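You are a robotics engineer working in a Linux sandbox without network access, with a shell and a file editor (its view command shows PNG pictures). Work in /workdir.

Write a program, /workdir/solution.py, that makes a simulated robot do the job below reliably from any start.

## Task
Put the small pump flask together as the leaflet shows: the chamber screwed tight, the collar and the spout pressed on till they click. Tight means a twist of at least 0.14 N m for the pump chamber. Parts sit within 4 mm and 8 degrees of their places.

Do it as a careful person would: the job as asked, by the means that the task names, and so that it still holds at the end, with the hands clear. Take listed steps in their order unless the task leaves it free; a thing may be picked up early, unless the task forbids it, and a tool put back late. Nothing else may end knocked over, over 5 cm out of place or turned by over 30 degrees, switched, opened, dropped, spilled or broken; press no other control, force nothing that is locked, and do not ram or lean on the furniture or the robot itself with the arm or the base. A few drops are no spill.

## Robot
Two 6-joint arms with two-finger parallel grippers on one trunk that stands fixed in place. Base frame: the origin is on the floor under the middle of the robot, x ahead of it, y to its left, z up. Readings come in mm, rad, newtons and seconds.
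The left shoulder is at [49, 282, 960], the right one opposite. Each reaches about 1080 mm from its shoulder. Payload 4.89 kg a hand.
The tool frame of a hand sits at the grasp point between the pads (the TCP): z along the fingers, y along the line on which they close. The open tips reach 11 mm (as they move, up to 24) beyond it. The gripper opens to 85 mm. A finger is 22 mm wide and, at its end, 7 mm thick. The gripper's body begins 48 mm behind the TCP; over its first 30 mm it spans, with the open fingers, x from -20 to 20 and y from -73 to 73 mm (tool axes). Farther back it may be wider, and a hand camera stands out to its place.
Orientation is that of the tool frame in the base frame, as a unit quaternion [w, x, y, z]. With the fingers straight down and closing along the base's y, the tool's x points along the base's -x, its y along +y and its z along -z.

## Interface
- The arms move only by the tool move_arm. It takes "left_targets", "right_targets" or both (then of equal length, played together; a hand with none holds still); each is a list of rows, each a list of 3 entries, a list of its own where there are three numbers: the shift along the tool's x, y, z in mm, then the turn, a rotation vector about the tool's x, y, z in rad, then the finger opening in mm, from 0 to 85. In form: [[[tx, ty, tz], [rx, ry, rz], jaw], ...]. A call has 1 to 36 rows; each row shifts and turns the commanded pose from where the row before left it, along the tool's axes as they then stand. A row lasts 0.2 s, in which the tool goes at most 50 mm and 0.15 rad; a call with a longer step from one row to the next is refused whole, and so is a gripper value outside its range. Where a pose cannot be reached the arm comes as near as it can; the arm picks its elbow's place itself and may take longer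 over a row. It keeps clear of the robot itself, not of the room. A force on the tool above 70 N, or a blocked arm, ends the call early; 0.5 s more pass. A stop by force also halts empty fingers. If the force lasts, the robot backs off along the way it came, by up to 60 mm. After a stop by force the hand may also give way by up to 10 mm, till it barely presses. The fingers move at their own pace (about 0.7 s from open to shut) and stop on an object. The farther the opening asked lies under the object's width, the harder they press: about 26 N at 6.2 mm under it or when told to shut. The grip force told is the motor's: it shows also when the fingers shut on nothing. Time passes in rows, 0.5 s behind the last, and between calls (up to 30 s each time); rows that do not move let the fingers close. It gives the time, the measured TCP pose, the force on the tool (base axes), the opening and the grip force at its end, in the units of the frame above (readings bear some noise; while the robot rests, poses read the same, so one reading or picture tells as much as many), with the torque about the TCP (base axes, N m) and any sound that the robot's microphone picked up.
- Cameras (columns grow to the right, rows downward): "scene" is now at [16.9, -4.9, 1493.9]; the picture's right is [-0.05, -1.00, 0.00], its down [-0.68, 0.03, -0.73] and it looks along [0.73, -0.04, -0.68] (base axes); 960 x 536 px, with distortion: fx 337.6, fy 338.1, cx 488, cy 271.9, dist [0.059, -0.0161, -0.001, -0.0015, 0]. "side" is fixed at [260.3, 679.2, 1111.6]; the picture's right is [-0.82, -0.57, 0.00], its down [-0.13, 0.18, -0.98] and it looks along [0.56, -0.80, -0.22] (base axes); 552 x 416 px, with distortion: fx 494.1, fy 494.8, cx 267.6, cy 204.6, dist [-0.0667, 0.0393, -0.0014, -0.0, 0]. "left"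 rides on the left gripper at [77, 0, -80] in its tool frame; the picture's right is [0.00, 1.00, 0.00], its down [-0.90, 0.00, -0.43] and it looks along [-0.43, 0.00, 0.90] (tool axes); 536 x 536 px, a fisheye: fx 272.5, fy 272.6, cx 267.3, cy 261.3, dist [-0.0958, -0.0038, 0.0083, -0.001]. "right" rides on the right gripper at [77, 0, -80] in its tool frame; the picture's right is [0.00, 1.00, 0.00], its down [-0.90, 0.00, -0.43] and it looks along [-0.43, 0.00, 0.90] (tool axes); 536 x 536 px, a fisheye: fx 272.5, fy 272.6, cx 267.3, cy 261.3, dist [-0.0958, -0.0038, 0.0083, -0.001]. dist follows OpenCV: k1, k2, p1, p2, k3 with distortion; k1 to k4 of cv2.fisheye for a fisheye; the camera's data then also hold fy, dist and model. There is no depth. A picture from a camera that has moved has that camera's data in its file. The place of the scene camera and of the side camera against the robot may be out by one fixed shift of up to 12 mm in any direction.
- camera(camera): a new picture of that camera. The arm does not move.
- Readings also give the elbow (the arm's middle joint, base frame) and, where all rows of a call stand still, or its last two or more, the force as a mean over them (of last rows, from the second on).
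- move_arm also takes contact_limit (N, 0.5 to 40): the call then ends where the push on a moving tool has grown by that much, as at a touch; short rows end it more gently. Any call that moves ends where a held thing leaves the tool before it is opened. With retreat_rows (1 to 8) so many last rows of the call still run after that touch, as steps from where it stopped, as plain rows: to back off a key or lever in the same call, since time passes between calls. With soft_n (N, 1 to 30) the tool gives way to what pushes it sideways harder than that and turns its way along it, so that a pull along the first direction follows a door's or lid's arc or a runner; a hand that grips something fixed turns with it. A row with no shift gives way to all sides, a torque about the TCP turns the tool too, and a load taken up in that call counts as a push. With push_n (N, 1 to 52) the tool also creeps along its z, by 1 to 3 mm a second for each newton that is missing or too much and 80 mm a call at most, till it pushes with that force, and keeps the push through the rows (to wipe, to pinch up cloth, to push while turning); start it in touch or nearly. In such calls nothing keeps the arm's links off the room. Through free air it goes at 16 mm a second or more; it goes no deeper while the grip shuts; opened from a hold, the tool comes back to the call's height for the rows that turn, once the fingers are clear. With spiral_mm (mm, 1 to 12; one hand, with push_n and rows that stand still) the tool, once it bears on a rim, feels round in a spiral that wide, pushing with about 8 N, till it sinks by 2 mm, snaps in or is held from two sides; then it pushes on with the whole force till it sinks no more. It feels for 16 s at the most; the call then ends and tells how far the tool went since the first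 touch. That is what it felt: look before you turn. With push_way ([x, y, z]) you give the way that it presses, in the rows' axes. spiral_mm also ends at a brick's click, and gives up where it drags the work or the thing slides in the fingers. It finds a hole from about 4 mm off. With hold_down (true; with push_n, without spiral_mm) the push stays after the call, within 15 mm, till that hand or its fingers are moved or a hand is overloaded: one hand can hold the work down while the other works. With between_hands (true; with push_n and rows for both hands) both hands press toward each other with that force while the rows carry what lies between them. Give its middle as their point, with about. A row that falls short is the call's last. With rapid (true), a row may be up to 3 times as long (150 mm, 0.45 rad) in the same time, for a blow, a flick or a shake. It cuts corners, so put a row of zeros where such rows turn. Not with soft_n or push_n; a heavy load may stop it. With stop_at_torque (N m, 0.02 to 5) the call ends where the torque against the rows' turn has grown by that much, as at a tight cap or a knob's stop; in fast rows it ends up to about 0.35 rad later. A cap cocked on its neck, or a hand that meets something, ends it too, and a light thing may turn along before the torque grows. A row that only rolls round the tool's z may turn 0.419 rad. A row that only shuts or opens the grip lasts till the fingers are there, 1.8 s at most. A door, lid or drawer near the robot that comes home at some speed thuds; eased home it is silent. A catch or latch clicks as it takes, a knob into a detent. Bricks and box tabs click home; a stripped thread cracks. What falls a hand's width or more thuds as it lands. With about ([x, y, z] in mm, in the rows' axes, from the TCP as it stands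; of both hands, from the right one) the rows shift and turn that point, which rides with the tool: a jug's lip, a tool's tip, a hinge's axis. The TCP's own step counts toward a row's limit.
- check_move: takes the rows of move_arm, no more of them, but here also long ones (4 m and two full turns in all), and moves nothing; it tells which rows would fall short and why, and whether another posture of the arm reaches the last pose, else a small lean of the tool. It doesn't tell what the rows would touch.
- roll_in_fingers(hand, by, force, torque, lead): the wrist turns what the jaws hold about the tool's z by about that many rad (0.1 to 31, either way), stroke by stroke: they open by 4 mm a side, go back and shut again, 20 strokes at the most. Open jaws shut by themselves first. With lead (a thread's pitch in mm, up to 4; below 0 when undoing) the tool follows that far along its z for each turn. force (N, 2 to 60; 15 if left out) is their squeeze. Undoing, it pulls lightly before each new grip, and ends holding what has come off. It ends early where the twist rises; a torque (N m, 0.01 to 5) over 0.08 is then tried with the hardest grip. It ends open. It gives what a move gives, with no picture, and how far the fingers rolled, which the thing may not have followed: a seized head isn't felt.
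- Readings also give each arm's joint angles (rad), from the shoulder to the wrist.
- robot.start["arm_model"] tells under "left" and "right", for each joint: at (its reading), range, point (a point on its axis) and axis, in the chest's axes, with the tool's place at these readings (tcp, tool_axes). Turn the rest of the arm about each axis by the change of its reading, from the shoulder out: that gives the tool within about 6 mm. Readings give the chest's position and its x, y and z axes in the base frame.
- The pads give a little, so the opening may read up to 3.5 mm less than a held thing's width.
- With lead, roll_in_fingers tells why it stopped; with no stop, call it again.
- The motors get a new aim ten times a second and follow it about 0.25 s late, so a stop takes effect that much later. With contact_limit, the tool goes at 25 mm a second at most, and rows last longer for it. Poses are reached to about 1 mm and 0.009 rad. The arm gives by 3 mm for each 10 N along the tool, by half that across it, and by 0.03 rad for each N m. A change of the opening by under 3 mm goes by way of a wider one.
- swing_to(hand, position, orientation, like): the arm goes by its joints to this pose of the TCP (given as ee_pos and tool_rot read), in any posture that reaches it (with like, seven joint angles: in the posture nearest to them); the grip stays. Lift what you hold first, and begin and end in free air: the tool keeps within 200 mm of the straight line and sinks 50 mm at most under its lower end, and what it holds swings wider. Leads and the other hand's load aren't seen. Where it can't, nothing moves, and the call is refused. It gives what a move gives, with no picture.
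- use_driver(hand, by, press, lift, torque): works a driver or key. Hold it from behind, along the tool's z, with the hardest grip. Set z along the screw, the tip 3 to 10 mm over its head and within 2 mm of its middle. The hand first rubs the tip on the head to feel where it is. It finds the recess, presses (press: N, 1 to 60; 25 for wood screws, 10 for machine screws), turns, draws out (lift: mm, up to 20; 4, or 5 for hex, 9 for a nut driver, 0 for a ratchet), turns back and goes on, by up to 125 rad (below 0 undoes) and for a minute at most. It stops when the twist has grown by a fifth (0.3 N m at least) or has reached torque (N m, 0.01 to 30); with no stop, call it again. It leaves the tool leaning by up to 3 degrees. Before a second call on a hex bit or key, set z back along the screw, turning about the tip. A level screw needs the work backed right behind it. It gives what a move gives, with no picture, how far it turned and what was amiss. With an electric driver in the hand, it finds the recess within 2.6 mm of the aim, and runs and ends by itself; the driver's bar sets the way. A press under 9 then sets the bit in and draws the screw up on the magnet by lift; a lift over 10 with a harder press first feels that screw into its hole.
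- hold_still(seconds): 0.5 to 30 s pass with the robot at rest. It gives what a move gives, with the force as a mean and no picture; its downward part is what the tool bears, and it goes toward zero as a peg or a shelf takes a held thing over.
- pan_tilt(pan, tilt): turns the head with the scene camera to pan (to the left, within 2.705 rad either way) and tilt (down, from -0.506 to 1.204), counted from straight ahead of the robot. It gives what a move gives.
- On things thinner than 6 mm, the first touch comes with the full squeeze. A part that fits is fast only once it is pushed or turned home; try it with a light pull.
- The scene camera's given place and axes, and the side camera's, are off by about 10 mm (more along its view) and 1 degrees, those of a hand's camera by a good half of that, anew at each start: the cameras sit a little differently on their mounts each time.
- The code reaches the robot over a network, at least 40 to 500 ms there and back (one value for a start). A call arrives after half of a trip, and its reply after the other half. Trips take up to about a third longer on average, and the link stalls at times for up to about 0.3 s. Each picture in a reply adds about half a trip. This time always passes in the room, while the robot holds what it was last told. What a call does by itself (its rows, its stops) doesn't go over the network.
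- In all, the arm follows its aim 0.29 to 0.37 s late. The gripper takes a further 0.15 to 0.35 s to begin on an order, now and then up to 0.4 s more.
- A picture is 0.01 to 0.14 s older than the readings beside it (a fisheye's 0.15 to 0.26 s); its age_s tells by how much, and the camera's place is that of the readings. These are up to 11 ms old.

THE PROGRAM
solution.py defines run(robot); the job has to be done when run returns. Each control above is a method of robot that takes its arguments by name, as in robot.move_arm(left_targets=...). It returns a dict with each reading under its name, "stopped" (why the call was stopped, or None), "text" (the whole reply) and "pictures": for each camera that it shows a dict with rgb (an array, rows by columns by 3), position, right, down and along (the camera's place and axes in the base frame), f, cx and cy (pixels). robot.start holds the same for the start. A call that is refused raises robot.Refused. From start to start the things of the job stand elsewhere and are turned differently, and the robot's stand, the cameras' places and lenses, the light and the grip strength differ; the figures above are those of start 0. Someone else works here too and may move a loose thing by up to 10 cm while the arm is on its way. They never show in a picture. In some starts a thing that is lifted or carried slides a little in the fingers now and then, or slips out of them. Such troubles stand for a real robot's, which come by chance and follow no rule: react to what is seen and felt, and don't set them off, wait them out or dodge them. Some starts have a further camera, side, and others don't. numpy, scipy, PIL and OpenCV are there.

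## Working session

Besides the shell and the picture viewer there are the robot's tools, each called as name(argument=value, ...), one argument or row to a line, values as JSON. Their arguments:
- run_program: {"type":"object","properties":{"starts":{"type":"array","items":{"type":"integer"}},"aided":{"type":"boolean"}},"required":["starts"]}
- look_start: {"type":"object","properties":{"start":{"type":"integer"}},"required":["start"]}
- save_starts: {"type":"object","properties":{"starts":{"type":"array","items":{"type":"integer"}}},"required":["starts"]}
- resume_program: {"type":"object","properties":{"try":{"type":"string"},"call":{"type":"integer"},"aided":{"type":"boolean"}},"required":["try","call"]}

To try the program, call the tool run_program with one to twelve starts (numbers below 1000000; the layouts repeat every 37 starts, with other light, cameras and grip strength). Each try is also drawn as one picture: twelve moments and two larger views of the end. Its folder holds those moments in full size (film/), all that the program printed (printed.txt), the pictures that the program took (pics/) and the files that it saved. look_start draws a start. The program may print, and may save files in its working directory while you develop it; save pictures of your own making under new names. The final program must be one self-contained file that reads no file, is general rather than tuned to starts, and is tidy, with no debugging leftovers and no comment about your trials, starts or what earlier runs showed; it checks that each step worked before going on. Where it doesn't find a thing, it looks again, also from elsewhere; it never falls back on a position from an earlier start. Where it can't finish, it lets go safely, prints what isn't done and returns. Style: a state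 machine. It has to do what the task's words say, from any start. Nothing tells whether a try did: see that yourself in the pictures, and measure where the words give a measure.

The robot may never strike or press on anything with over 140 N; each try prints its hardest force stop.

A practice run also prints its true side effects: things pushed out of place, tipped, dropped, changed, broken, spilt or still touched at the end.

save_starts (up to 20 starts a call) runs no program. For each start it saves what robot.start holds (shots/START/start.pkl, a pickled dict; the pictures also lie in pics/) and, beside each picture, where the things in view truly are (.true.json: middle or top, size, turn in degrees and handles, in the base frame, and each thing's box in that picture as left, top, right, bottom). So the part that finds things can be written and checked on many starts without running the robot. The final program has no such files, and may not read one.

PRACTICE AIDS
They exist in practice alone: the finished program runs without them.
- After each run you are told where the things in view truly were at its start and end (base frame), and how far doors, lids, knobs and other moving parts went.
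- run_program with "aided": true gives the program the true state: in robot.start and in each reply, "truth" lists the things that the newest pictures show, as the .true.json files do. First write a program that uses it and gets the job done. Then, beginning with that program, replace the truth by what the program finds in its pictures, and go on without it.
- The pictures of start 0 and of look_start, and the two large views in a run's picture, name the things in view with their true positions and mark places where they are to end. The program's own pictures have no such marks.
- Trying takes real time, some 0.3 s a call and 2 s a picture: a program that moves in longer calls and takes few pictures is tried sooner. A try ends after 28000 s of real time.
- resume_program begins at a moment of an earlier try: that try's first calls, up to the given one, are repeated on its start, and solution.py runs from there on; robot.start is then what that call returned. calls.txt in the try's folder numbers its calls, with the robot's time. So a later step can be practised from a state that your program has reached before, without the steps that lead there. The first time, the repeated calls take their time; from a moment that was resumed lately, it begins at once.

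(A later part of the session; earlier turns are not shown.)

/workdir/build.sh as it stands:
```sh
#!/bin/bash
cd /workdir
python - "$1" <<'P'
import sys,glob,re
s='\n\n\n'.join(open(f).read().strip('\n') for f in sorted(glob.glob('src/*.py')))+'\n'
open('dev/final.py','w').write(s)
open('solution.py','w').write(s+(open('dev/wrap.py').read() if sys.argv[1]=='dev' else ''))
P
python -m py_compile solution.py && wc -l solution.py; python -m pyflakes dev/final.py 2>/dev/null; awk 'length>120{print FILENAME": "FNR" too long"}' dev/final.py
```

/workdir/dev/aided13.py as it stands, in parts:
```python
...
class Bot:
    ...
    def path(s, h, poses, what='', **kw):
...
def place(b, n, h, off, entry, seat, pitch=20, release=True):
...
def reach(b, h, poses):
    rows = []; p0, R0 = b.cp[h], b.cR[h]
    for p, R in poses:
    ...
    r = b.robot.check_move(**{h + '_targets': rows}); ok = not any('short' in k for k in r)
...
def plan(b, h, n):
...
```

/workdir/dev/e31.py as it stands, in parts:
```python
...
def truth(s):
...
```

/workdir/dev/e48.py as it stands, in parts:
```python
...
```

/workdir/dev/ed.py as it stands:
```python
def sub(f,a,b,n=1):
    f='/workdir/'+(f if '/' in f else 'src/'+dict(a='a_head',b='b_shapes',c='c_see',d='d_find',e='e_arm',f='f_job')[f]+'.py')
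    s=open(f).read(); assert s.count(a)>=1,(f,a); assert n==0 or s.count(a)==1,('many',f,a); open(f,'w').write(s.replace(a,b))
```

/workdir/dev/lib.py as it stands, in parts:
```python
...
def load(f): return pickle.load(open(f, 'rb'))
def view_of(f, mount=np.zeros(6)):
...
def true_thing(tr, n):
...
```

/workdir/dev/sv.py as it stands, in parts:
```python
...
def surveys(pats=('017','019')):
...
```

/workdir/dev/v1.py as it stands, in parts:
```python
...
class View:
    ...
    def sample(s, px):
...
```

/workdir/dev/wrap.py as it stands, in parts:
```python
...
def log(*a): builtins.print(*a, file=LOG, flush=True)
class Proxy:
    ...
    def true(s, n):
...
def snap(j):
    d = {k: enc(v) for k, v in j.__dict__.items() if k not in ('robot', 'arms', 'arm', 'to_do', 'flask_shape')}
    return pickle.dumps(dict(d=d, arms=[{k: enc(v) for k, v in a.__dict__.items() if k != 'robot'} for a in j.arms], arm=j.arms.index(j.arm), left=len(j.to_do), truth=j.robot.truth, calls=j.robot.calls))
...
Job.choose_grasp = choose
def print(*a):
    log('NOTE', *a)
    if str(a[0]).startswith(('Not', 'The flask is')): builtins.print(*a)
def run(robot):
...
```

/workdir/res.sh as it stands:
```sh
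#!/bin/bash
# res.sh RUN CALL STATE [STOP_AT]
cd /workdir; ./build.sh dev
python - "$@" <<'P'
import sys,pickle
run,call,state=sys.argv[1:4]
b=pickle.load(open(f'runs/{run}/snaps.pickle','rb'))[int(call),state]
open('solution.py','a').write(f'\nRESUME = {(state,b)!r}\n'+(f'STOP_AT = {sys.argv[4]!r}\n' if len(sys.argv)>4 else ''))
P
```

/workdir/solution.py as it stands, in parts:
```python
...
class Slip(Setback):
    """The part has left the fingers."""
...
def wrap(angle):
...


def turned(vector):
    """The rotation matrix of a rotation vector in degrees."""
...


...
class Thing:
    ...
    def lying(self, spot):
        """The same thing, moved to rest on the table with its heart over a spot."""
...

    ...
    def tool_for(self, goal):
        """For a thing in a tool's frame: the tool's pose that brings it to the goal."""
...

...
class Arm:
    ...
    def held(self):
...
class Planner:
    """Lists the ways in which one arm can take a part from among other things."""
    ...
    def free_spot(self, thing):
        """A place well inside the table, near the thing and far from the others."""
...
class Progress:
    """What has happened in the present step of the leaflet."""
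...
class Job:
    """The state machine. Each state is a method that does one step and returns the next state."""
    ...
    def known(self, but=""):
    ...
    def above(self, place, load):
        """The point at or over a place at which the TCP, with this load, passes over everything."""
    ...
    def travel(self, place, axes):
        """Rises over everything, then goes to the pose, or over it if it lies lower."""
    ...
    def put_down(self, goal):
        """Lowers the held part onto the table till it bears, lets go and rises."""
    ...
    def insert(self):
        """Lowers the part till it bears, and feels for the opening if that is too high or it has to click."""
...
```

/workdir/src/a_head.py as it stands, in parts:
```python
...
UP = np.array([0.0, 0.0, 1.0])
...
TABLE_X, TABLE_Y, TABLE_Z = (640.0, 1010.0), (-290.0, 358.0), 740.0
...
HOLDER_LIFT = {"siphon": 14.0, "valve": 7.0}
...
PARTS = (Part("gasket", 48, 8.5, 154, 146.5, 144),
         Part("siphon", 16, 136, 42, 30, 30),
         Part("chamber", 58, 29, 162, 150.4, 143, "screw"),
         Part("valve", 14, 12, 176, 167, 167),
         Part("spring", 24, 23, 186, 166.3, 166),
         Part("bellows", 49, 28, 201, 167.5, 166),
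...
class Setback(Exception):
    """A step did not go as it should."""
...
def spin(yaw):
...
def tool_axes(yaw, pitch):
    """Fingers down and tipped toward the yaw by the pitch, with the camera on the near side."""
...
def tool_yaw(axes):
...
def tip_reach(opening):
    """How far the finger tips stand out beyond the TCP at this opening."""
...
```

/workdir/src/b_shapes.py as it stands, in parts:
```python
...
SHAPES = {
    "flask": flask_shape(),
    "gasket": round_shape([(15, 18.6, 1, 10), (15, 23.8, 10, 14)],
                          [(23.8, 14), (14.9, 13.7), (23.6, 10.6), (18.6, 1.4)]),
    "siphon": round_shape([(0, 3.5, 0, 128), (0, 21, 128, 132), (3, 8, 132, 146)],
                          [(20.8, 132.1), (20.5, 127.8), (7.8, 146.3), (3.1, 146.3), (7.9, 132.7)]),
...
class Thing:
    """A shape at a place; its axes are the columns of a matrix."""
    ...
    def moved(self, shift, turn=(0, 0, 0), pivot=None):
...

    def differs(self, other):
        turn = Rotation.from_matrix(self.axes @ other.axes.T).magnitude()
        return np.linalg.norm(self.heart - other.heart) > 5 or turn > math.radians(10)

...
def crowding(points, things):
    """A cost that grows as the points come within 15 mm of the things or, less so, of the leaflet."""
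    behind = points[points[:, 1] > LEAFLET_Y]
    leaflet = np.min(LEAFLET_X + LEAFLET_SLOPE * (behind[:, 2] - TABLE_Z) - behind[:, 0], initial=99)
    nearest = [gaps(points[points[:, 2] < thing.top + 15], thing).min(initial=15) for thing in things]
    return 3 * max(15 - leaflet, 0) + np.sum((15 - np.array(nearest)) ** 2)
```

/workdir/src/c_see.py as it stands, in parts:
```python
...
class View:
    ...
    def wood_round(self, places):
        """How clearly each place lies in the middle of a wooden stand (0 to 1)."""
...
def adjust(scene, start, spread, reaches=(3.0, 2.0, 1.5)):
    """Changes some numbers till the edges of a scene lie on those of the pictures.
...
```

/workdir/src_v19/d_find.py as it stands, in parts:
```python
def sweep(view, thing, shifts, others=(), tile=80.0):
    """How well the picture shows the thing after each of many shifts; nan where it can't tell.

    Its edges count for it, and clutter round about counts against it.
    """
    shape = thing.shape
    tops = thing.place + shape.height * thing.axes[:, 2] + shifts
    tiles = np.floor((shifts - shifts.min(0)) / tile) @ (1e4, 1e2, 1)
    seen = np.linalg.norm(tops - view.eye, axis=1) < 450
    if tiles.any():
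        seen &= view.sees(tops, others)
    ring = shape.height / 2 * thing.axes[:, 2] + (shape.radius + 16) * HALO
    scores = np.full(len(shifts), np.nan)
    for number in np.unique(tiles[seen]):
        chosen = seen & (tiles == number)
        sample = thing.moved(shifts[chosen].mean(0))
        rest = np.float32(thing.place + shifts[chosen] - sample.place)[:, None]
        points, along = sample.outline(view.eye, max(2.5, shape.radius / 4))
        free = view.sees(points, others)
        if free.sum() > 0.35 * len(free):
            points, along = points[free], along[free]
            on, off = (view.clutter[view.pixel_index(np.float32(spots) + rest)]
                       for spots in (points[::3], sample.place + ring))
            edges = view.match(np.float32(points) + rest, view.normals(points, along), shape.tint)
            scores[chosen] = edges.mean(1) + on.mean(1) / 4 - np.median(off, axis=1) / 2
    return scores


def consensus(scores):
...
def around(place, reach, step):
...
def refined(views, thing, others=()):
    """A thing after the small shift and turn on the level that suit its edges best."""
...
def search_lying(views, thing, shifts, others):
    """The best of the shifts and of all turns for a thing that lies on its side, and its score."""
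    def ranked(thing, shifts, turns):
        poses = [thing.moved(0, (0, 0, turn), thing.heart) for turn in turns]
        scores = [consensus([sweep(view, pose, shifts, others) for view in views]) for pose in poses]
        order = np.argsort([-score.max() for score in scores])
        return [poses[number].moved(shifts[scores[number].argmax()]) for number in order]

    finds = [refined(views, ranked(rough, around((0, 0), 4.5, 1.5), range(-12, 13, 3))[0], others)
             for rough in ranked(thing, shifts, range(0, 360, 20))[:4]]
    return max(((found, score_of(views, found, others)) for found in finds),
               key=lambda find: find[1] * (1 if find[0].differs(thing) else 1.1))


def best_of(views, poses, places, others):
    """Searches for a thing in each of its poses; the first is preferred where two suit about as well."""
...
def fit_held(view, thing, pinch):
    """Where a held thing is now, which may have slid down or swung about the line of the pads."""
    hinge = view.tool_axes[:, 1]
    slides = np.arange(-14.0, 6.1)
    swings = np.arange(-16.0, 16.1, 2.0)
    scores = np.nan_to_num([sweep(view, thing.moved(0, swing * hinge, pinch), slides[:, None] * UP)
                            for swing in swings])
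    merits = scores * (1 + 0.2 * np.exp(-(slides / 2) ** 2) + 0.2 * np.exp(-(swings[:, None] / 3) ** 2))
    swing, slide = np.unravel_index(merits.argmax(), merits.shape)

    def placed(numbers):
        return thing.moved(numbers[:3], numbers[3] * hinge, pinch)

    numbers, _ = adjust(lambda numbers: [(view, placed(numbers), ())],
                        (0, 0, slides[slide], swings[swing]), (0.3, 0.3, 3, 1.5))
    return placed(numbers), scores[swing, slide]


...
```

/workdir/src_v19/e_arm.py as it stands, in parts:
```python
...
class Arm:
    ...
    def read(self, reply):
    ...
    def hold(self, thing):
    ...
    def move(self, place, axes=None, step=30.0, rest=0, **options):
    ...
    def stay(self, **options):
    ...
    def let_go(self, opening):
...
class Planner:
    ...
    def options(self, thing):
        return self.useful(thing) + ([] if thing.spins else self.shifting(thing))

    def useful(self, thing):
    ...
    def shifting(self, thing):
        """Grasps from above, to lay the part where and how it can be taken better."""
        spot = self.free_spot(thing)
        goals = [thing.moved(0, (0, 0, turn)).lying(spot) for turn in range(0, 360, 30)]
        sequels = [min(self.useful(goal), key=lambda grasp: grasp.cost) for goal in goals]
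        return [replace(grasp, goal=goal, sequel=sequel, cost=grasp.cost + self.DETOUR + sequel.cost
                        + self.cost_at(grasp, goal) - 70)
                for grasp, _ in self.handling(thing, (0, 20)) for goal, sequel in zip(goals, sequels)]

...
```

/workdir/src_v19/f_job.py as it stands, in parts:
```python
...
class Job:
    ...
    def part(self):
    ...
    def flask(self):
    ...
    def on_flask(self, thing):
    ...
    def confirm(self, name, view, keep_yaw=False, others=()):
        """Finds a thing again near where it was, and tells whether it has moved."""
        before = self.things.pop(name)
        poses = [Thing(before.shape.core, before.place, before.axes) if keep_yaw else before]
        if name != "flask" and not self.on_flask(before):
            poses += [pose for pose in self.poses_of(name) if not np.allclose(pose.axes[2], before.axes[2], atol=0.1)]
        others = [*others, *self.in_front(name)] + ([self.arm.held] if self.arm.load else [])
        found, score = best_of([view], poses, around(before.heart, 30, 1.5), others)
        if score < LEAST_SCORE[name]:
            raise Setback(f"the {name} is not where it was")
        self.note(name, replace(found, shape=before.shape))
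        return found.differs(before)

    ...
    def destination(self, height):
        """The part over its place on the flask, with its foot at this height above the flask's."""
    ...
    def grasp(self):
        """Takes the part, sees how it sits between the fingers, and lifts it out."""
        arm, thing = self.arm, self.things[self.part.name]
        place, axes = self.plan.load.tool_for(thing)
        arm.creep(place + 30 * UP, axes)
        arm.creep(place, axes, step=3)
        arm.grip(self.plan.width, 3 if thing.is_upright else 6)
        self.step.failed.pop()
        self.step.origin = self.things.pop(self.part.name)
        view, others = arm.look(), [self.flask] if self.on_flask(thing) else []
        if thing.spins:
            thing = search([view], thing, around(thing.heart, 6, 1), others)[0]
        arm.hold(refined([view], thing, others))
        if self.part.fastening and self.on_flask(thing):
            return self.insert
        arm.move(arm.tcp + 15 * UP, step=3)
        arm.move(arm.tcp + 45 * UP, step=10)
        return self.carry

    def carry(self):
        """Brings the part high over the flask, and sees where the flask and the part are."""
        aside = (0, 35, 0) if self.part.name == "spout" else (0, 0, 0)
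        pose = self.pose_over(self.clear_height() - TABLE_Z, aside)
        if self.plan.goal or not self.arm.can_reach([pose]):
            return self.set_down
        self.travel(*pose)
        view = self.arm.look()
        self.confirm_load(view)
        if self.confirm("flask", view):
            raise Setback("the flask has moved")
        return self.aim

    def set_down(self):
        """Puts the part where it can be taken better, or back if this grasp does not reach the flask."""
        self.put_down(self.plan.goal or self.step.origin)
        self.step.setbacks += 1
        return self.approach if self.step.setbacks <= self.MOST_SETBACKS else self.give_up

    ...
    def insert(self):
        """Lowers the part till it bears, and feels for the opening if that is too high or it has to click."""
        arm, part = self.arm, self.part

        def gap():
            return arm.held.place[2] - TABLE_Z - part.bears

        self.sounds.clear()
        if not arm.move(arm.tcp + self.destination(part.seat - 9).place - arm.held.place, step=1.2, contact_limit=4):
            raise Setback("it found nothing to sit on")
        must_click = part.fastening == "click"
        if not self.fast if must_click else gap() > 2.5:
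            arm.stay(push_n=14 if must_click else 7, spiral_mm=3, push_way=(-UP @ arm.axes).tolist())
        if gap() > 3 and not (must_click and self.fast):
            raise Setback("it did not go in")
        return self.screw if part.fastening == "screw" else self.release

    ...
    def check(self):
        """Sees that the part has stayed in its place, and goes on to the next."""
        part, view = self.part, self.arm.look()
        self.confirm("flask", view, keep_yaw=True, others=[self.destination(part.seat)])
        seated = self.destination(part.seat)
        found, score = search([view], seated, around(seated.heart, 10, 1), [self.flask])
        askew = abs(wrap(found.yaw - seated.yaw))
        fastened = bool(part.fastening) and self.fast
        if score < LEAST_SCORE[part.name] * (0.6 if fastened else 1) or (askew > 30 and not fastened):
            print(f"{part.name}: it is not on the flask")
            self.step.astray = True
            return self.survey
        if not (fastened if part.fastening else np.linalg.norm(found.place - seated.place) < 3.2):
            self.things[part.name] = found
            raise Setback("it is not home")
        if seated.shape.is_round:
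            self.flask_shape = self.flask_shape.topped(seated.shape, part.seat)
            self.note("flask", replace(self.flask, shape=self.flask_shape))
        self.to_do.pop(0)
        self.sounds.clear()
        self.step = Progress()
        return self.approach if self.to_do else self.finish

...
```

```bash
cd /workdir && export OMP_NUM_THREADS=1 && PYTHONPATH=dev python - <<'E'
from ed import sub
sub('d','''    Its edges count for it, and clutter round about counts against it.
''','''    Its edges count for it, and clutter round about counts against it. The pale siphon counts
    double over its stand.
''')
sub('d','''np.median(off, axis=1) / 2
    return scores''','''np.median(off, axis=1) / 2
    if shape is SHAPES["siphon"] and thing.is_upright and thing.place[2] < TABLE_Z + 20:
        scores[seen] *= 1 + view.wood_round(thing.place + shifts[seen])
    return scores''')
sub('d','around((0, 0), 4.5, 1.5), range(-12, 13, 3))[0], others)','nudges, range(-12, 13, 3))[0], others)')
sub('d','''    finds = [refined(views, ranked(rough''','''    nudges = around((0, 0), 4.5, 1.5).reshape(-1, 3)
    finds = [refined(views, ranked(rough''')
# --- held fit
sub('d','''    slides = np.arange(-14.0, 6.1)
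    swings = np.arange(-16.0, 16.1, 2.0)
''','''    slides = np.arange(-20.0, 5.1)
    swings = np.arange(-24.0, 24.1, 2.0)
''')
sub('b','''    def differs(self, other):
        turn = Rotation.from_matrix(self.axes @ other.axes.T).magnitude()
        return np.linalg.norm(self.heart - other.heart) > 5 or''','''    def differs(self, other, distance=5):
        turn = Rotation.from_matrix(self.axes @ other.axes.T).magnitude()
        return np.linalg.norm(self.heart - other.heart) > distance or''')
sub('b','''    return 3 * max(15 - leaflet, 0) + np.sum((15 - np.array(nearest)) ** 2)''','''    return 3 * max(15 - leaflet, 0) + sum((15 - gap) ** 2 + 40 * max(4 - gap, 0) for gap in nearest)''')
sub('e','''        return self.useful(thing) + ([] if thing.spins else self.shifting(thing))''','''        return self.useful(thing) + ([] if thing.spins and thing.is_upright else self.shifting(thing))''')
sub('e','''for turn in range(0, 360, 30)]
        sequels''','''for turn in range(0, 360, 90 if thing.spins else 30)]
        sequels''')
# --- job
sub('f','''        found, score = best_of([view], poses, around(before.heart, 30, 1.5), others)''','''        found, score = best_of([view], poses, around(before.heart, 55 if name == "spout" else 30, 1.5), others)''')
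sub('f','''3 if thing.is_upright else 6)''','''3 if thing.is_upright else 8)''')
sub('f','''        arm.hold(refined([view], thing, others))
        if self.part.fastening and self.on_flask(thing):
            return self.insert
        arm.move(arm.tcp + 15 * UP, step=3)
        arm.move(arm.tcp + 45 * UP, step=10)
''','''        arm.hold(refined([view], thing, others))
        self.plan.load = arm.load
        if self.part.fastening and self.on_flask(thing):
            return self.insert
        arm.move(arm.tcp + 15 * UP, step=3, rest=2)
        if arm.force[2] < -3:
            arm.move(place, step=2)
            arm.let_go(arm.opening + 9)
            raise Setback("something heavy comes up with it")
        arm.move(arm.tcp + 45 * UP, step=10)
''')
sub('f','''            raise Setback("the flask has moved")
        return self.aim
''','''            raise Setback("the flask has moved")
        slid = self.arm.load.differs(self.plan.load, 8) and self.part.name not in HOLDER_LIFT
        return self.set_down if slid and not self.on_flask(self.step.origin) else self.aim
''')
sub('f','''or back if this grasp does not reach the flask."""''','''or back if it sits badly or the flask is out of reach."""''')
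sub('f','''        must_click = part.fastening == "click"
        if not self.fast if must_click else gap() > 2.5:
            arm.stay(push_n=14 if must_click else 7, spiral_mm=3, push_way=(-UP @ arm.axes).tolist())
''','''        must_click = part.fastening == "click"
        for push in [{"push_n": 14, "spiral_mm": 3}] if must_click else [{"push_n": 4}, {"push_n": 6, "spiral_mm": 3}]:
            if not self.fast if must_click else gap() > 2.5:
                arm.stay(push_way=(-UP @ arm.axes).tolist(), **push)
''')
sub('f','''            self.things[part.name] = found
            raise Setback("it is not home")''','''            self.things[part.name] = self.destination(part.bears + 1.5)
            raise Setback("it is not home")''')
E
python dev/e48.py
cat > dev/e49.py <<'E'
exec(open('/workdir/dev/sv.py').read())
f=glob.glob(f'runs/019_start2/060*.pkl')[0]; p=load(f); v=view_of(f,p['mount']); t=Thing(SHAPES['spout'],*p['held'])
hinge=v.tool_axes[:,1]; pinch=v.tcp+18*v.tool_axes[:,2]; slides=np.arange(-20,6.,1)
np.set_printoptions(linewidth=250)
for sw in range(-12,13,4): print(sw,(100*sweep(v,t.moved(0,sw*hinge,pinch),slides[:,None]*UP)).astype(int))
E
python dev/e49.py
```

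```text
runs/019_start13 [-0.2   0.89  0.  ] 0.31 false 0.15 [788.48   1.63 754.  ]
runs/017_start15 [2.83 0.09 0.  ] 0.30 false 0.13 [845.34 233.56 754.  ]
runs/017_start18 [0.63 1.37 0.  ] 0.48 false 0.16 [646.58  -5.61 754.  ]
runs/019_start7 [1.1  0.06 0.  ] 0.57 false 0.16 [644.23   2.23 754.  ]
[-0.6  -0.13 13.96] [0.03 0.01 1.  ] 0.4005981683731079 [985.0, 1012.0] [ 779.13  -33.96 1016.83]
[-0.03 -0.   -1.54] [0.01 0.01 1.  ] 0.43210285902023315 [968.0, 1007.0] [ 780.48  -36.3  1006.79]
[-0.04 -0.01 -1.66] [0.01 0.   1.  ] 0.34735506772994995 [963.0, 1010.0] [ 780.03  -34.55 1005.22]
-12 [11  5  6  9 19 13 13 11 20 27 30 29 31 25 13  3  0 -4  0  6  5  4  0 -3 -3  0]
-8 [10 12  7  8 14 21 21 22 28 25 19 16 12 11  1  4  4  4  1  4  0  0 -4 -1  4  9]
-4 [ 9 15 13 11 17 30 39 20 12  5  2  7  8  4  7  4 -2 -1 -5 -2  4  2  8  4  9  8]
0 [ 9 16 19 23 25 11 20 12  9  7 -4 14 11  0 -1 -3 -5  1  1  2  3 11 10 10  2  6]
4 [19 19  9  4  1  3  8 12 15  7  0  2  0 -3  1  4  9  9 10  9  7  4 10 12 16  5]
8 [ 0  6  5  8  8  3 13  7 10  6  3  5  3  5 10 10  9 12 10 10  5  5  4 16 19 12]
12 [ 7 11  4 12 10  6  9 11 14 16 18 18 11 12 13 15 17 16 19 10 15 12  6 12 18 18]
```

```bash
cd /workdir && export OMP_NUM_THREADS=1 && sed -n '/^def fit_held/,/^def track/p' src/d_find.py; cat >> dev/e49.py <<'E'
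def placed(n): return t.moved(n[:3], n[3]*hinge, pinch)
for r in ((3,),(3,2),(3,2,1.5)):
    n,a=adjust(lambda n:[(v,placed(n),())],(0,0,-14,-4),(0.3,0.3,3,1.5),r); print(n,a,placed(n).place-t.place)
print(fit_held(v,t,pinch)[0].place-t.place)
E
python dev/e49.py | tail -4
```

```text
def fit_held(view, thing, pinch):
    """Where a held thing is now, which may have slid down or swung about the line of the pads."""
    hinge = view.tool_axes[:, 1]
    slides = np.arange(-20.0, 5.1)
    swings = np.arange(-24.0, 24.1, 2.0)
    scores = np.nan_to_num([sweep(view, thing.moved(0, swing * hinge, pinch), slides[:, None] * UP)
                            for swing in swings])
    merits = scores * (1 + 0.2 * np.exp(-(slides / 2) ** 2) + 0.2 * np.exp(-(swings[:, None] / 3) ** 2))
    swing, slide = np.unravel_index(merits.argmax(), merits.shape)

    def placed(numbers):
        return thing.moved(numbers[:3], numbers[3] * hinge, pinch)

    numbers, _ = adjust(lambda numbers: [(view, placed(numbers), ())],
                        (0, 0, slides[slide], swings[swing]), (0.3, 0.3, 3, 1.5))
    return placed(numbers), scores[swing, slide]


def track_plain_parts(views):
[ -0.01  -0.14 -14.14  -4.21] 0.5306128473683189 [  1.16   0.1  -13.66]
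[ -0.03  -0.15 -14.15  -4.22] 0.5511560963859147 [  1.14   0.09 -13.67]
[ -0.05  -0.14 -14.13  -4.15] 0.5499161796699849 [  1.1    0.1  -13.66]
[-0.6  -0.13 13.96]
```

```bash
cd /workdir && export OMP_NUM_THREADS=1 && cat >> dev/e49.py <<'E'
_a=adjust
def adjust(scene,start,spread,reaches=(3,2,1.5)):
    r=_a(scene,start,spread,reaches); print('start',start,r,[_a(scene,start,spread,reaches[:k])[0] for k in(1,2)]); return r
fit_held(v,t,pinch)
E
python dev/e49.py | tail -1
```

```text
start (0, 0, np.float64(2.0), np.float64(20.0)) (array([ 0.02, -0.01, 14.17,  2.2 ]), np.float64(0.5413352244129379)) [array([-0.02,  0.01, 14.1 ,  2.89]), array([ 0.02,  0.  , 14.18,  2.27])]
```

```bash
cd /workdir && export OMP_NUM_THREADS=1 && PYTHONPATH=dev python - <<'E'
from ed import sub
sub('d','''        return thing.moved(numbers[:3], numbers[3] * hinge, pinch)

    numbers, _ = adjust(lambda numbers: [(view, placed(numbers), ())],
                        (0, 0, slides[slide], swings[swing]), (0.3, 0.3, 3, 1.5))
    return placed(numbers), scores[swing, slide]
''','''        return thing.moved(numbers[:3] + slides[slide] * UP, (numbers[3] + swings[swing]) * hinge, pinch)

    return placed(adjust(lambda numbers: [(view, placed(numbers), ())], np.zeros(4), (0.3, 0.3, 1.5, 1.0))[0])
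''')
sub('d','''    merits = scores * (1 + 0.2 * np.exp(-(slides / 2) ** 2) + 0.2 * np.exp(-(swings[:, None] / 3) ** 2))''','''    merits = scores * (1 + 0.2 * np.exp(-(slides / 2) ** 2) + 0.4 / (1 + (swings[:, None] / 4) ** 2))''')
sub('f','arm.hold(fit_held(view, arm.held, pinch)[0])','arm.hold(fit_held(view, arm.held, pinch))')
E
cat > dev/e50.py <<'E'
exec(open('/workdir/dev/sv.py').read())
import collections
R=collections.defaultdict(list)
W={p.name:p.width for p in PARTS}
for run in surveys(('019',)):
    for f in sorted(glob.glob(run+'/*.pkl')):
        num,part,state=os.path.basename(f)[:-4].split('_')
        if state not in('carry','aim'): continue
        p=load(f)
        if not p['held'] or part not in p['truth']: continue
        v=view_of(f,p['mount']+[0,-.4,.95,0,0,0]); t=Thing(SHAPES[part],*p['held']); T=true_thing(v.truth,part)
        g=fit_held(v,t,v.tcp+(tip_reach(W[part])-6)*v.tool_axes[:,2]); e=(g.place-T.place)@spin(tool_yaw(v.tool_axes)); tilt=math.degrees(math.acos(g.axes[2,2]))
        if np.abs(e).max()>2.2 or abs(tilt-v.truth[part]['tilt'])>3: print(f[-32:],e,'tilt %.1f'%tilt,v.truth[part]['tilt'],(t.place-T.place))
        else: R[part].append([*e,tilt])
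for k in R: print(k,np.mean(R[k],0),np.std(R[k],0))
E
python dev/e50.py
```

```text
019_start10/018_siphon_carry.pkl [ 3.98 -0.74 -0.19] tilt 1.6 0 [-0.72 -0.53  0.18]
s/019_start10/019_siphon_aim.pkl [4.79 0.19 0.31] tilt 2.1 1 [-0.5   0.37  1.23]
019_start10/036_spring_carry.pkl [-2.61  1.41 -3.12] tilt 1.7 1 [-2.14  0.45  0.51]
s/019_start12/013_gasket_aim.pkl [ 2.53 -0.06 -1.  ] tilt 0.2 1 [ 2.33 -1.16 -0.11]
019_start12/018_siphon_carry.pkl [ 2.79 -0.75 -0.74] tilt 0.4 0 [ 1.69 -1.55  0.03]
s/019_start12/019_siphon_aim.pkl [ 6.61 -1.58 -0.41] tilt 1.5 1 [ 0.9  -2.25  0.45]
019_start13/012_gasket_carry.pkl [ 2.56  0.62 -0.65] tilt 0.9 0 [ 2.55 -0.56  0.11]
019_start14/018_siphon_carry.pkl [-4.94 -0.49 -0.12] tilt 2.4 1 [ 0.15 -0.67 -0.03]
s/019_start14/019_siphon_aim.pkl [-5.37  0.22  0.36] tilt 2.1 1 [-0.47  0.43  1.31]
019_start16/012_gasket_carry.pkl [ 2.46 -0.14 -0.9 ] tilt 1.6 0 [ 1.77 -1.22 -0.31]
s/019_start16/013_gasket_aim.pkl [ 2.56 -0.23 -0.42] tilt 0.2 1 [ 2.19 -1.47  0.26]
019_start16/018_gasket_carry.pkl [1.68 1.46 2.13] tilt 1.1 16 [2.32 0.3  3.09]
s/019_start18/019_siphon_aim.pkl [-2.98 -0.64  0.06] tilt 2.2 1 [ 1.33 -1.42  0.84]
/019_start2/012_gasket_carry.pkl [ 2.34 -0.24 -0.48] tilt 0.8 2 [ 1.85 -1.29  0.4 ]
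ns/019_start2/013_gasket_aim.pkl [ 2.41 -0.13 -0.09] tilt 0.4 2 [ 2.13 -1.15  0.85]
ns/019_start2/019_siphon_aim.pkl [ 5.4  -0.27 -0.75] tilt 2.0 0 [-0.02 -0.23  0.3 ]
s/019_start2/060_spout_carry.pkl [1.11 0.82 3.63] tilt 4.4 4 [-0.32  0.91 17.87]
s/019_start2/061_spout_carry.pkl [-3.6  -0.11 38.09] tilt 0.9 17 [-3.47 -0.91 40.33]
s/019_start2/062_spout_carry.pkl [-6.05 -0.1  41.52] tilt 0.6 26 [-5.82 -1.49 43.87]
s/019_start2/063_spout_carry.pkl [-8.48 -0.24 44.04] tilt 0.4 35 [-8.16 -2.12 46.27]
s/019_start2/064_spout_carry.pkl [-9.23 -0.13 43.25] tilt 0.5 36 [-8.92 -2.21 45.05]
s/019_start2/065_spout_carry.pkl [-8.64  0.1  42.18] tilt 0.5 37 [-8.38 -1.86 43.78]
s/019_start2/066_spout_carry.pkl [-9.5  -0.08 40.78] tilt 0.4 37 [-9.14 -2.21 43.15]
s/019_start2/067_spout_carry.pkl [-9.41 -0.19 40.55] tilt 0.3 38 [-9.04 -2.3  42.11]
s/019_start2/068_spout_carry.pkl [-9.49 -0.49 39.06] tilt 0.5 37 [-9.   -2.61 41.36]
uns/019_start2/069_spout_aim.pkl [-11.5    0.01  39.52] tilt 9.6 38 [-9.   -2.13 39.76]
s/019_start2/070_spout_carry.pkl [-8.89 -1.14 38.08] tilt 3.5 37 [-8.73 -3.15 46.93]
gasket [ 1.75  0.06 -1.06  0.77] [0.24 0.48 0.4  0.32]
chamber [ 0.54 -0.04 -0.13  0.44] [0.37 0.36 0.35 0.22]
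valve [ 0.84 -0.31 -0.29  0.96] [0.53 0.45 0.32 0.81]
spring [-0.28  0.48 -0.58  1.1 ] [0.54 0.41 0.73 0.84]
bellows [ 0.36  0.3  -0.39  0.3 ] [0.5  0.46 0.38 0.13]
plunger [ 0.46  0.27 -0.17  0.4 ] [0.44 0.34 0.3  0.17]
collar [ 0.7   0.17 -0.47  0.36] [0.57 0.25 0.33 0.17]
spout [ 0.44  0.17 -0.18  0.59] [0.51 0.49 0.51 0.44]
siphon [ 1.39 -0.66 -0.45  0.24] [0.53 0.05 0.3  0.02]
```

```bash
cd /workdir && export OMP_NUM_THREADS=1 && PYTHONPATH=dev python - <<'E'
from ed import sub
sub('f','''        slid = self.arm.load.differs(self.plan.load, 8) and self.part.name not in HOLDER_LIFT
        return self.set_down if slid and not self.on_flask(self.step.origin) else self.aim
''','''        askew = self.arm.load.differs(self.plan.load, 8) or self.on_flask(self.step.origin)
        return self.set_down if askew and self.part.name not in HOLDER_LIFT else self.aim
''')
sub('f','''        """Puts the part where it can be taken better, or back if it sits badly or the flask is out of reach."""
        self.put_down(self.plan.goal or self.step.origin)
''','''        """Puts the part on the table to take it anew."""
        self.put_down(self.plan.goal or self.step.origin)
''')
sub('f','''        arm = self.arm
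        place, axes = arm.load.tool_for(goal)
        self.travel(place, axes)
        if not arm.move(place + 20''','''        arm = self.arm
        if self.on_flask(goal):
            goal = goal.lying(Planner(arm, self.part, self.known(), []).free_spot(goal))
        place, axes = arm.load.tool_for(goal)
        self.travel(place, axes)
        if not arm.move(place + 20''')
sub('f','except (Setback, self.robot.Refused) as trouble:','except (Setback, self.robot.Refused, ValueError) as trouble:')
E
cat > dev/falls.py <<'E'


# ======================================== practice of recoveries (development only)
import random
DROPPED, FIRST = {}, {}
_carry, _approach, _survey = Job.carry, Job.approach, Job.survey
def next_part(j, word):
    n = j.part.name; log('RESULT', n, word, 'setbacks', j.step.setbacks, DROPPED.get(n)); builtins.print(n, word, j.step.setbacks, DROPPED.get(n))
    j.to_do.pop(0); j.step = Progress(); return j.approach if j.to_do else j.finish
def approach(j):
    if not FIRST:
        random.seed(int(j.things['flask'].place[0] * 1000)); FIRST.update(j.things)
        pick = random.sample(WHICH, min(COUNT, len(WHICH))); j.to_do = sorted([p for p in j.to_do if p.name in pick], key=lambda p: {'valve': 1, 'siphon': 2}.get(p.name, 0))
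    return _approach(j)
def survey(j):
    if j.step.fruitless_surveys >= 2 and FIRST: return next_part(j, 'NOTFOUND')
    try: return _survey(j)
    finally:
        t = j.robot.truth.get(j.part.name) if j.to_do else None
        if t and DROPPED.get(j.part.name) == '?': DROPPED[j.part.name] = (t['centre'], t['tilt'])
def carry(j):
    a, n = j.arm, j.part.name
    if n not in DROPPED and not j.plan.goal:
        DROPPED[n] = '?'; a.move(j.above(a.tcp, a.load), step=20)
        a.move(a.tcp, a.axes @ turned((random.uniform(-10, 10), random.uniform(*TILTS), 0)))
        a.let_go(a.opening + 14); a.jaw = 0.0; a.stay(); raise Slip('let fall')
    return _carry(j)
def aim(j):
    a, n = j.arm, j.part.name; t = j.robot.truth[n]; P = j.robot.true(n)[0]
    word = 'OK' if t['tilt'] < 8 and np.linalg.norm(a.held.place - P) < 6 else 'BAD tilt %d err %s' % (t['tilt'], (a.held.place - P).round(1))
    j.put_down(FIRST[n]); return next_part(j, word)
def give_up(j):
    if j.arm.load: j.put_down(j.step.origin)
    j.arm.let_go(j.arm.opening + 9); j.arm.move(j.arm.tcp + 50 * UP); return next_part(j, 'GAVEUP')
Job.carry, Job.approach, Job.survey, Job.aim, Job.give_up, Job.MOST_SETBACKS = carry, approach, survey, aim, give_up, 6
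E
cat > falls.sh <<'E'
#!/bin/bash
# falls.sh COUNT "names" "lo,hi"
cd /workdir; ./build.sh dev; cat dev/falls.py >> solution.py
echo "COUNT, WHICH, TILTS = $1, '$2'.split(), ($3)" >> solution.py; python -m py_compile solution.py
E
chmod +x falls.sh; python - <<'E'
import sys; sys.path.insert(0,'/workdir/dev')
from ed import sub
sub('dev/wrap.py',"""def print(*a):
    log('NOTE', *a)""","""def print(*a):
    log('NOTE', *a)
    if sys.exc_info()[0] and issubclass(sys.exc_info()[0], ValueError): log('NOTE CRASH', traceback.format_exc())""")
E
./res.sh 019_start16 42 check
```

```text
1485 solution.py
```

```bash
cd /workdir && ./res.sh 019_start16 42 check screw
```

```text
1485 solution.py
```

resume_program(
  try="019_start16",
  call=42,
  aided=true,
)

```text
start 16: the program crashed; ended at 128 s after 0 calls; force stops 0; side effects: none; picture: runs/020_start16/film.png
truly, at the start (base frame, mm): small pump flask middle [838.0, -7.0, 817.0], turned -83.0 degrees; neck gasket middle [719.0, 143.0, 747.0], turned -79.0 degrees; short siphon middle [863.0, 254.0, 827.0], turned -79.0 degrees; air valve middle [705.0, 210.0, 756.0], turned -100.0 degrees; pump spring middle [808.0, -192.0, 757.0], turned -100.0 degrees; pump bellows middle [866.0, -147.0, 760.0], turned -91.0 degrees; red plunger middle [710.0, -204.0, 752.0], turned -119.0 degrees; pump chamber middle [824.0, 159.0, 764.0], turned -114.0 degrees; top collar middle [908.0, -233.0, 751.0], turned -83.0 degrees; flask spout middle [737.0, -38.0, 751.0], turned -168.0 degrees; wooden valve holder middle [705.0, 210.0, 748.0], turned -100.0 degrees
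truly, at the end (base frame, mm): small pump flask middle [838.0, -6.0, 817.0], turned -83.0 degrees; neck gasket middle [836.0, 12.0, 891.0], turned -55.0 degrees; short siphon middle [863.0, 254.0, 827.0], turned -79.0 degrees; air valve middle [705.0, 210.0, 756.0], turned -100.0 degrees; pump spring middle [808.0, -192.0, 757.0], turned -100.0 degrees; pump bellows middle [866.0, -147.0, 760.0], turned -91.0 degrees; red plunger middle [710.0, -204.0, 752.0], turned -119.0 degrees; pump chamber middle [824.0, 159.0, 764.0], turned -114.0 degrees; top collar middle [908.0, -233.0, 751.0], turned -83.0 degrees; flask spout middle [737.0, -38.0, 751.0], turned -168.0 degrees; flask leaflet middle [1011.0, 64.0, 883.0], turned -92.0 degrees; wooden siphon holder middle [863.0, 254.0, 770.0], turned -79.0 degrees; wooden valve holder middle [705.0, 210.0, 748.0], turned -100.0 degrees; brass ring nut middle [920.0, 380.0, 746.0], turned 180.0 degrees
Traceback (most recent call last):
  File "solution.py", line 1484, in run
    try: p.job.run()
         ~~~~~~~~~^^
  File "solution.py", line 978, in run
    state = state()
  File "solution.py", line 1445, in g
    SNAPS[p.calls, name] = snap(j); pickle.dump(SNAPS, open('snaps.pickle', 'wb'))
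                           ~~~~^^^
  File "solution.py", line 1435, in snap
    return pickle.dumps(dict(d=d, arms=[{k: enc(v) for k, v in a.__dict__.items() if k != 'robot'} for a in j.arms], arm=j.arms.index(j.arm), left=len(j.to_do), truth=j.robot.truth, calls=j.robot.calls))
           ~~~~~~~~~~~~^^^^^^^^^^^^^^^^^^^^^^^^^^^^^^^^^^^^^^^^^^^^^^^^^^^^^^^^^^^^^^^^^^^^^^^^^^^^^^^^^^^^^^^^^^^^^^^^^^^^^^^^^^^^^^^^^^^^^^^^^^^^^^^^^^^^^^^^^^^^^^^^^^^^^^^^^^^^^^^^^^^^^^^^^^^^^^^^^^^^
AttributeError: Can't get local object 'run.<locals>.<lambda>'
```

```bash
cd /workdir && python - <<'E'
import sys; sys.path.insert(0,'/workdir/dev')
from ed import sub
sub('dev/wrap.py',"if k not in ('robot', 'arms', 'arm', 'to_do', 'flask_shape')}","if k not in ('robot', 'arms', 'arm', 'to_do', 'flask_shape') and not callable(v)}")
sub('dev/falls.py',"Job.carry, Job.approach, Job.survey, Job.aim, Job.give_up, Job.MOST_SETBACKS = carry, approach, survey, aim, give_up, 6\n","""_check, _run, AGAIN = Job.check, run, set()
def check(j):
    if j.part.name not in AGAIN:
        AGAIN.add(j.part.name); j.things[j.part.name] = j.destination(j.part.bears + 1.5); j.sounds.clear(); j.step.tight = False; raise Setback('forced: not home')
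    return _check(j)
def run(robot):
    if round(robot.start['left_ee_pos'][0]) in RESEAT: Job.check = check
    else: Job.carry, Job.approach, Job.survey, Job.aim, Job.give_up, Job.MOST_SETBACKS = carry, approach, survey, aim, give_up, 6
    _run(robot)
""")
sub('dev/falls.py',"j.sounds.clear(); j.step.tight = False; raise","j.step.tight = False; raise")
import pickle
for s in range(12): print(s,pickle.load(open(f'shots/{s}/start.pkl','rb'))['left_ee_pos'])
E
sed -i 's/^echo "COUNT, WHICH, TILTS = $1, .$2..split(), ($3)"/echo "COUNT, WHICH, TILTS, RESEAT = $1, '"'"'$2'"'"'.split(), ($3), [$4]"/' falls.sh; cat falls.sh
```

```text
0 [646.6, 239.8, 1059.1]
1 [514.2, 223.2, 1121.5]
2 [542.8, 140.8, 1100.9]
3 [540.8, 147.6, 1089.3]
4 [536.1, 163.8, 1098.6]
5 [512.9, 226.5, 1116.0]
6 [647.2, 289.5, 1058.2]
7 [538.5, 155.3, 1099.4]
8 [627.9, 270.0, 1090.3]
9 [628.1, 204.7, 1092.1]
10 [537.1, 160.1, 1079.4]
11 [560.3, 245.2, 1136.0]
#!/bin/bash
# falls.sh COUNT "names" "lo,hi"
cd /workdir; ./build.sh dev; cat dev/falls.py >> solution.py
echo "COUNT, WHICH, TILTS, RESEAT = $1, '$2'.split(), ($3), [$4]" >> solution.py; python -m py_compile solution.py
```

```bash
cd /workdir && ./falls.sh 5 "gasket siphon chamber valve spring bellows plunger collar spout" "-10,70" "514,541" && tail -1 solution.py
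```

```text
1485 solution.py
COUNT, WHICH, TILTS, RESEAT = 5, 'gasket siphon chamber valve spring bellows plunger collar spout'.split(), (-10,70), [514,541]
```

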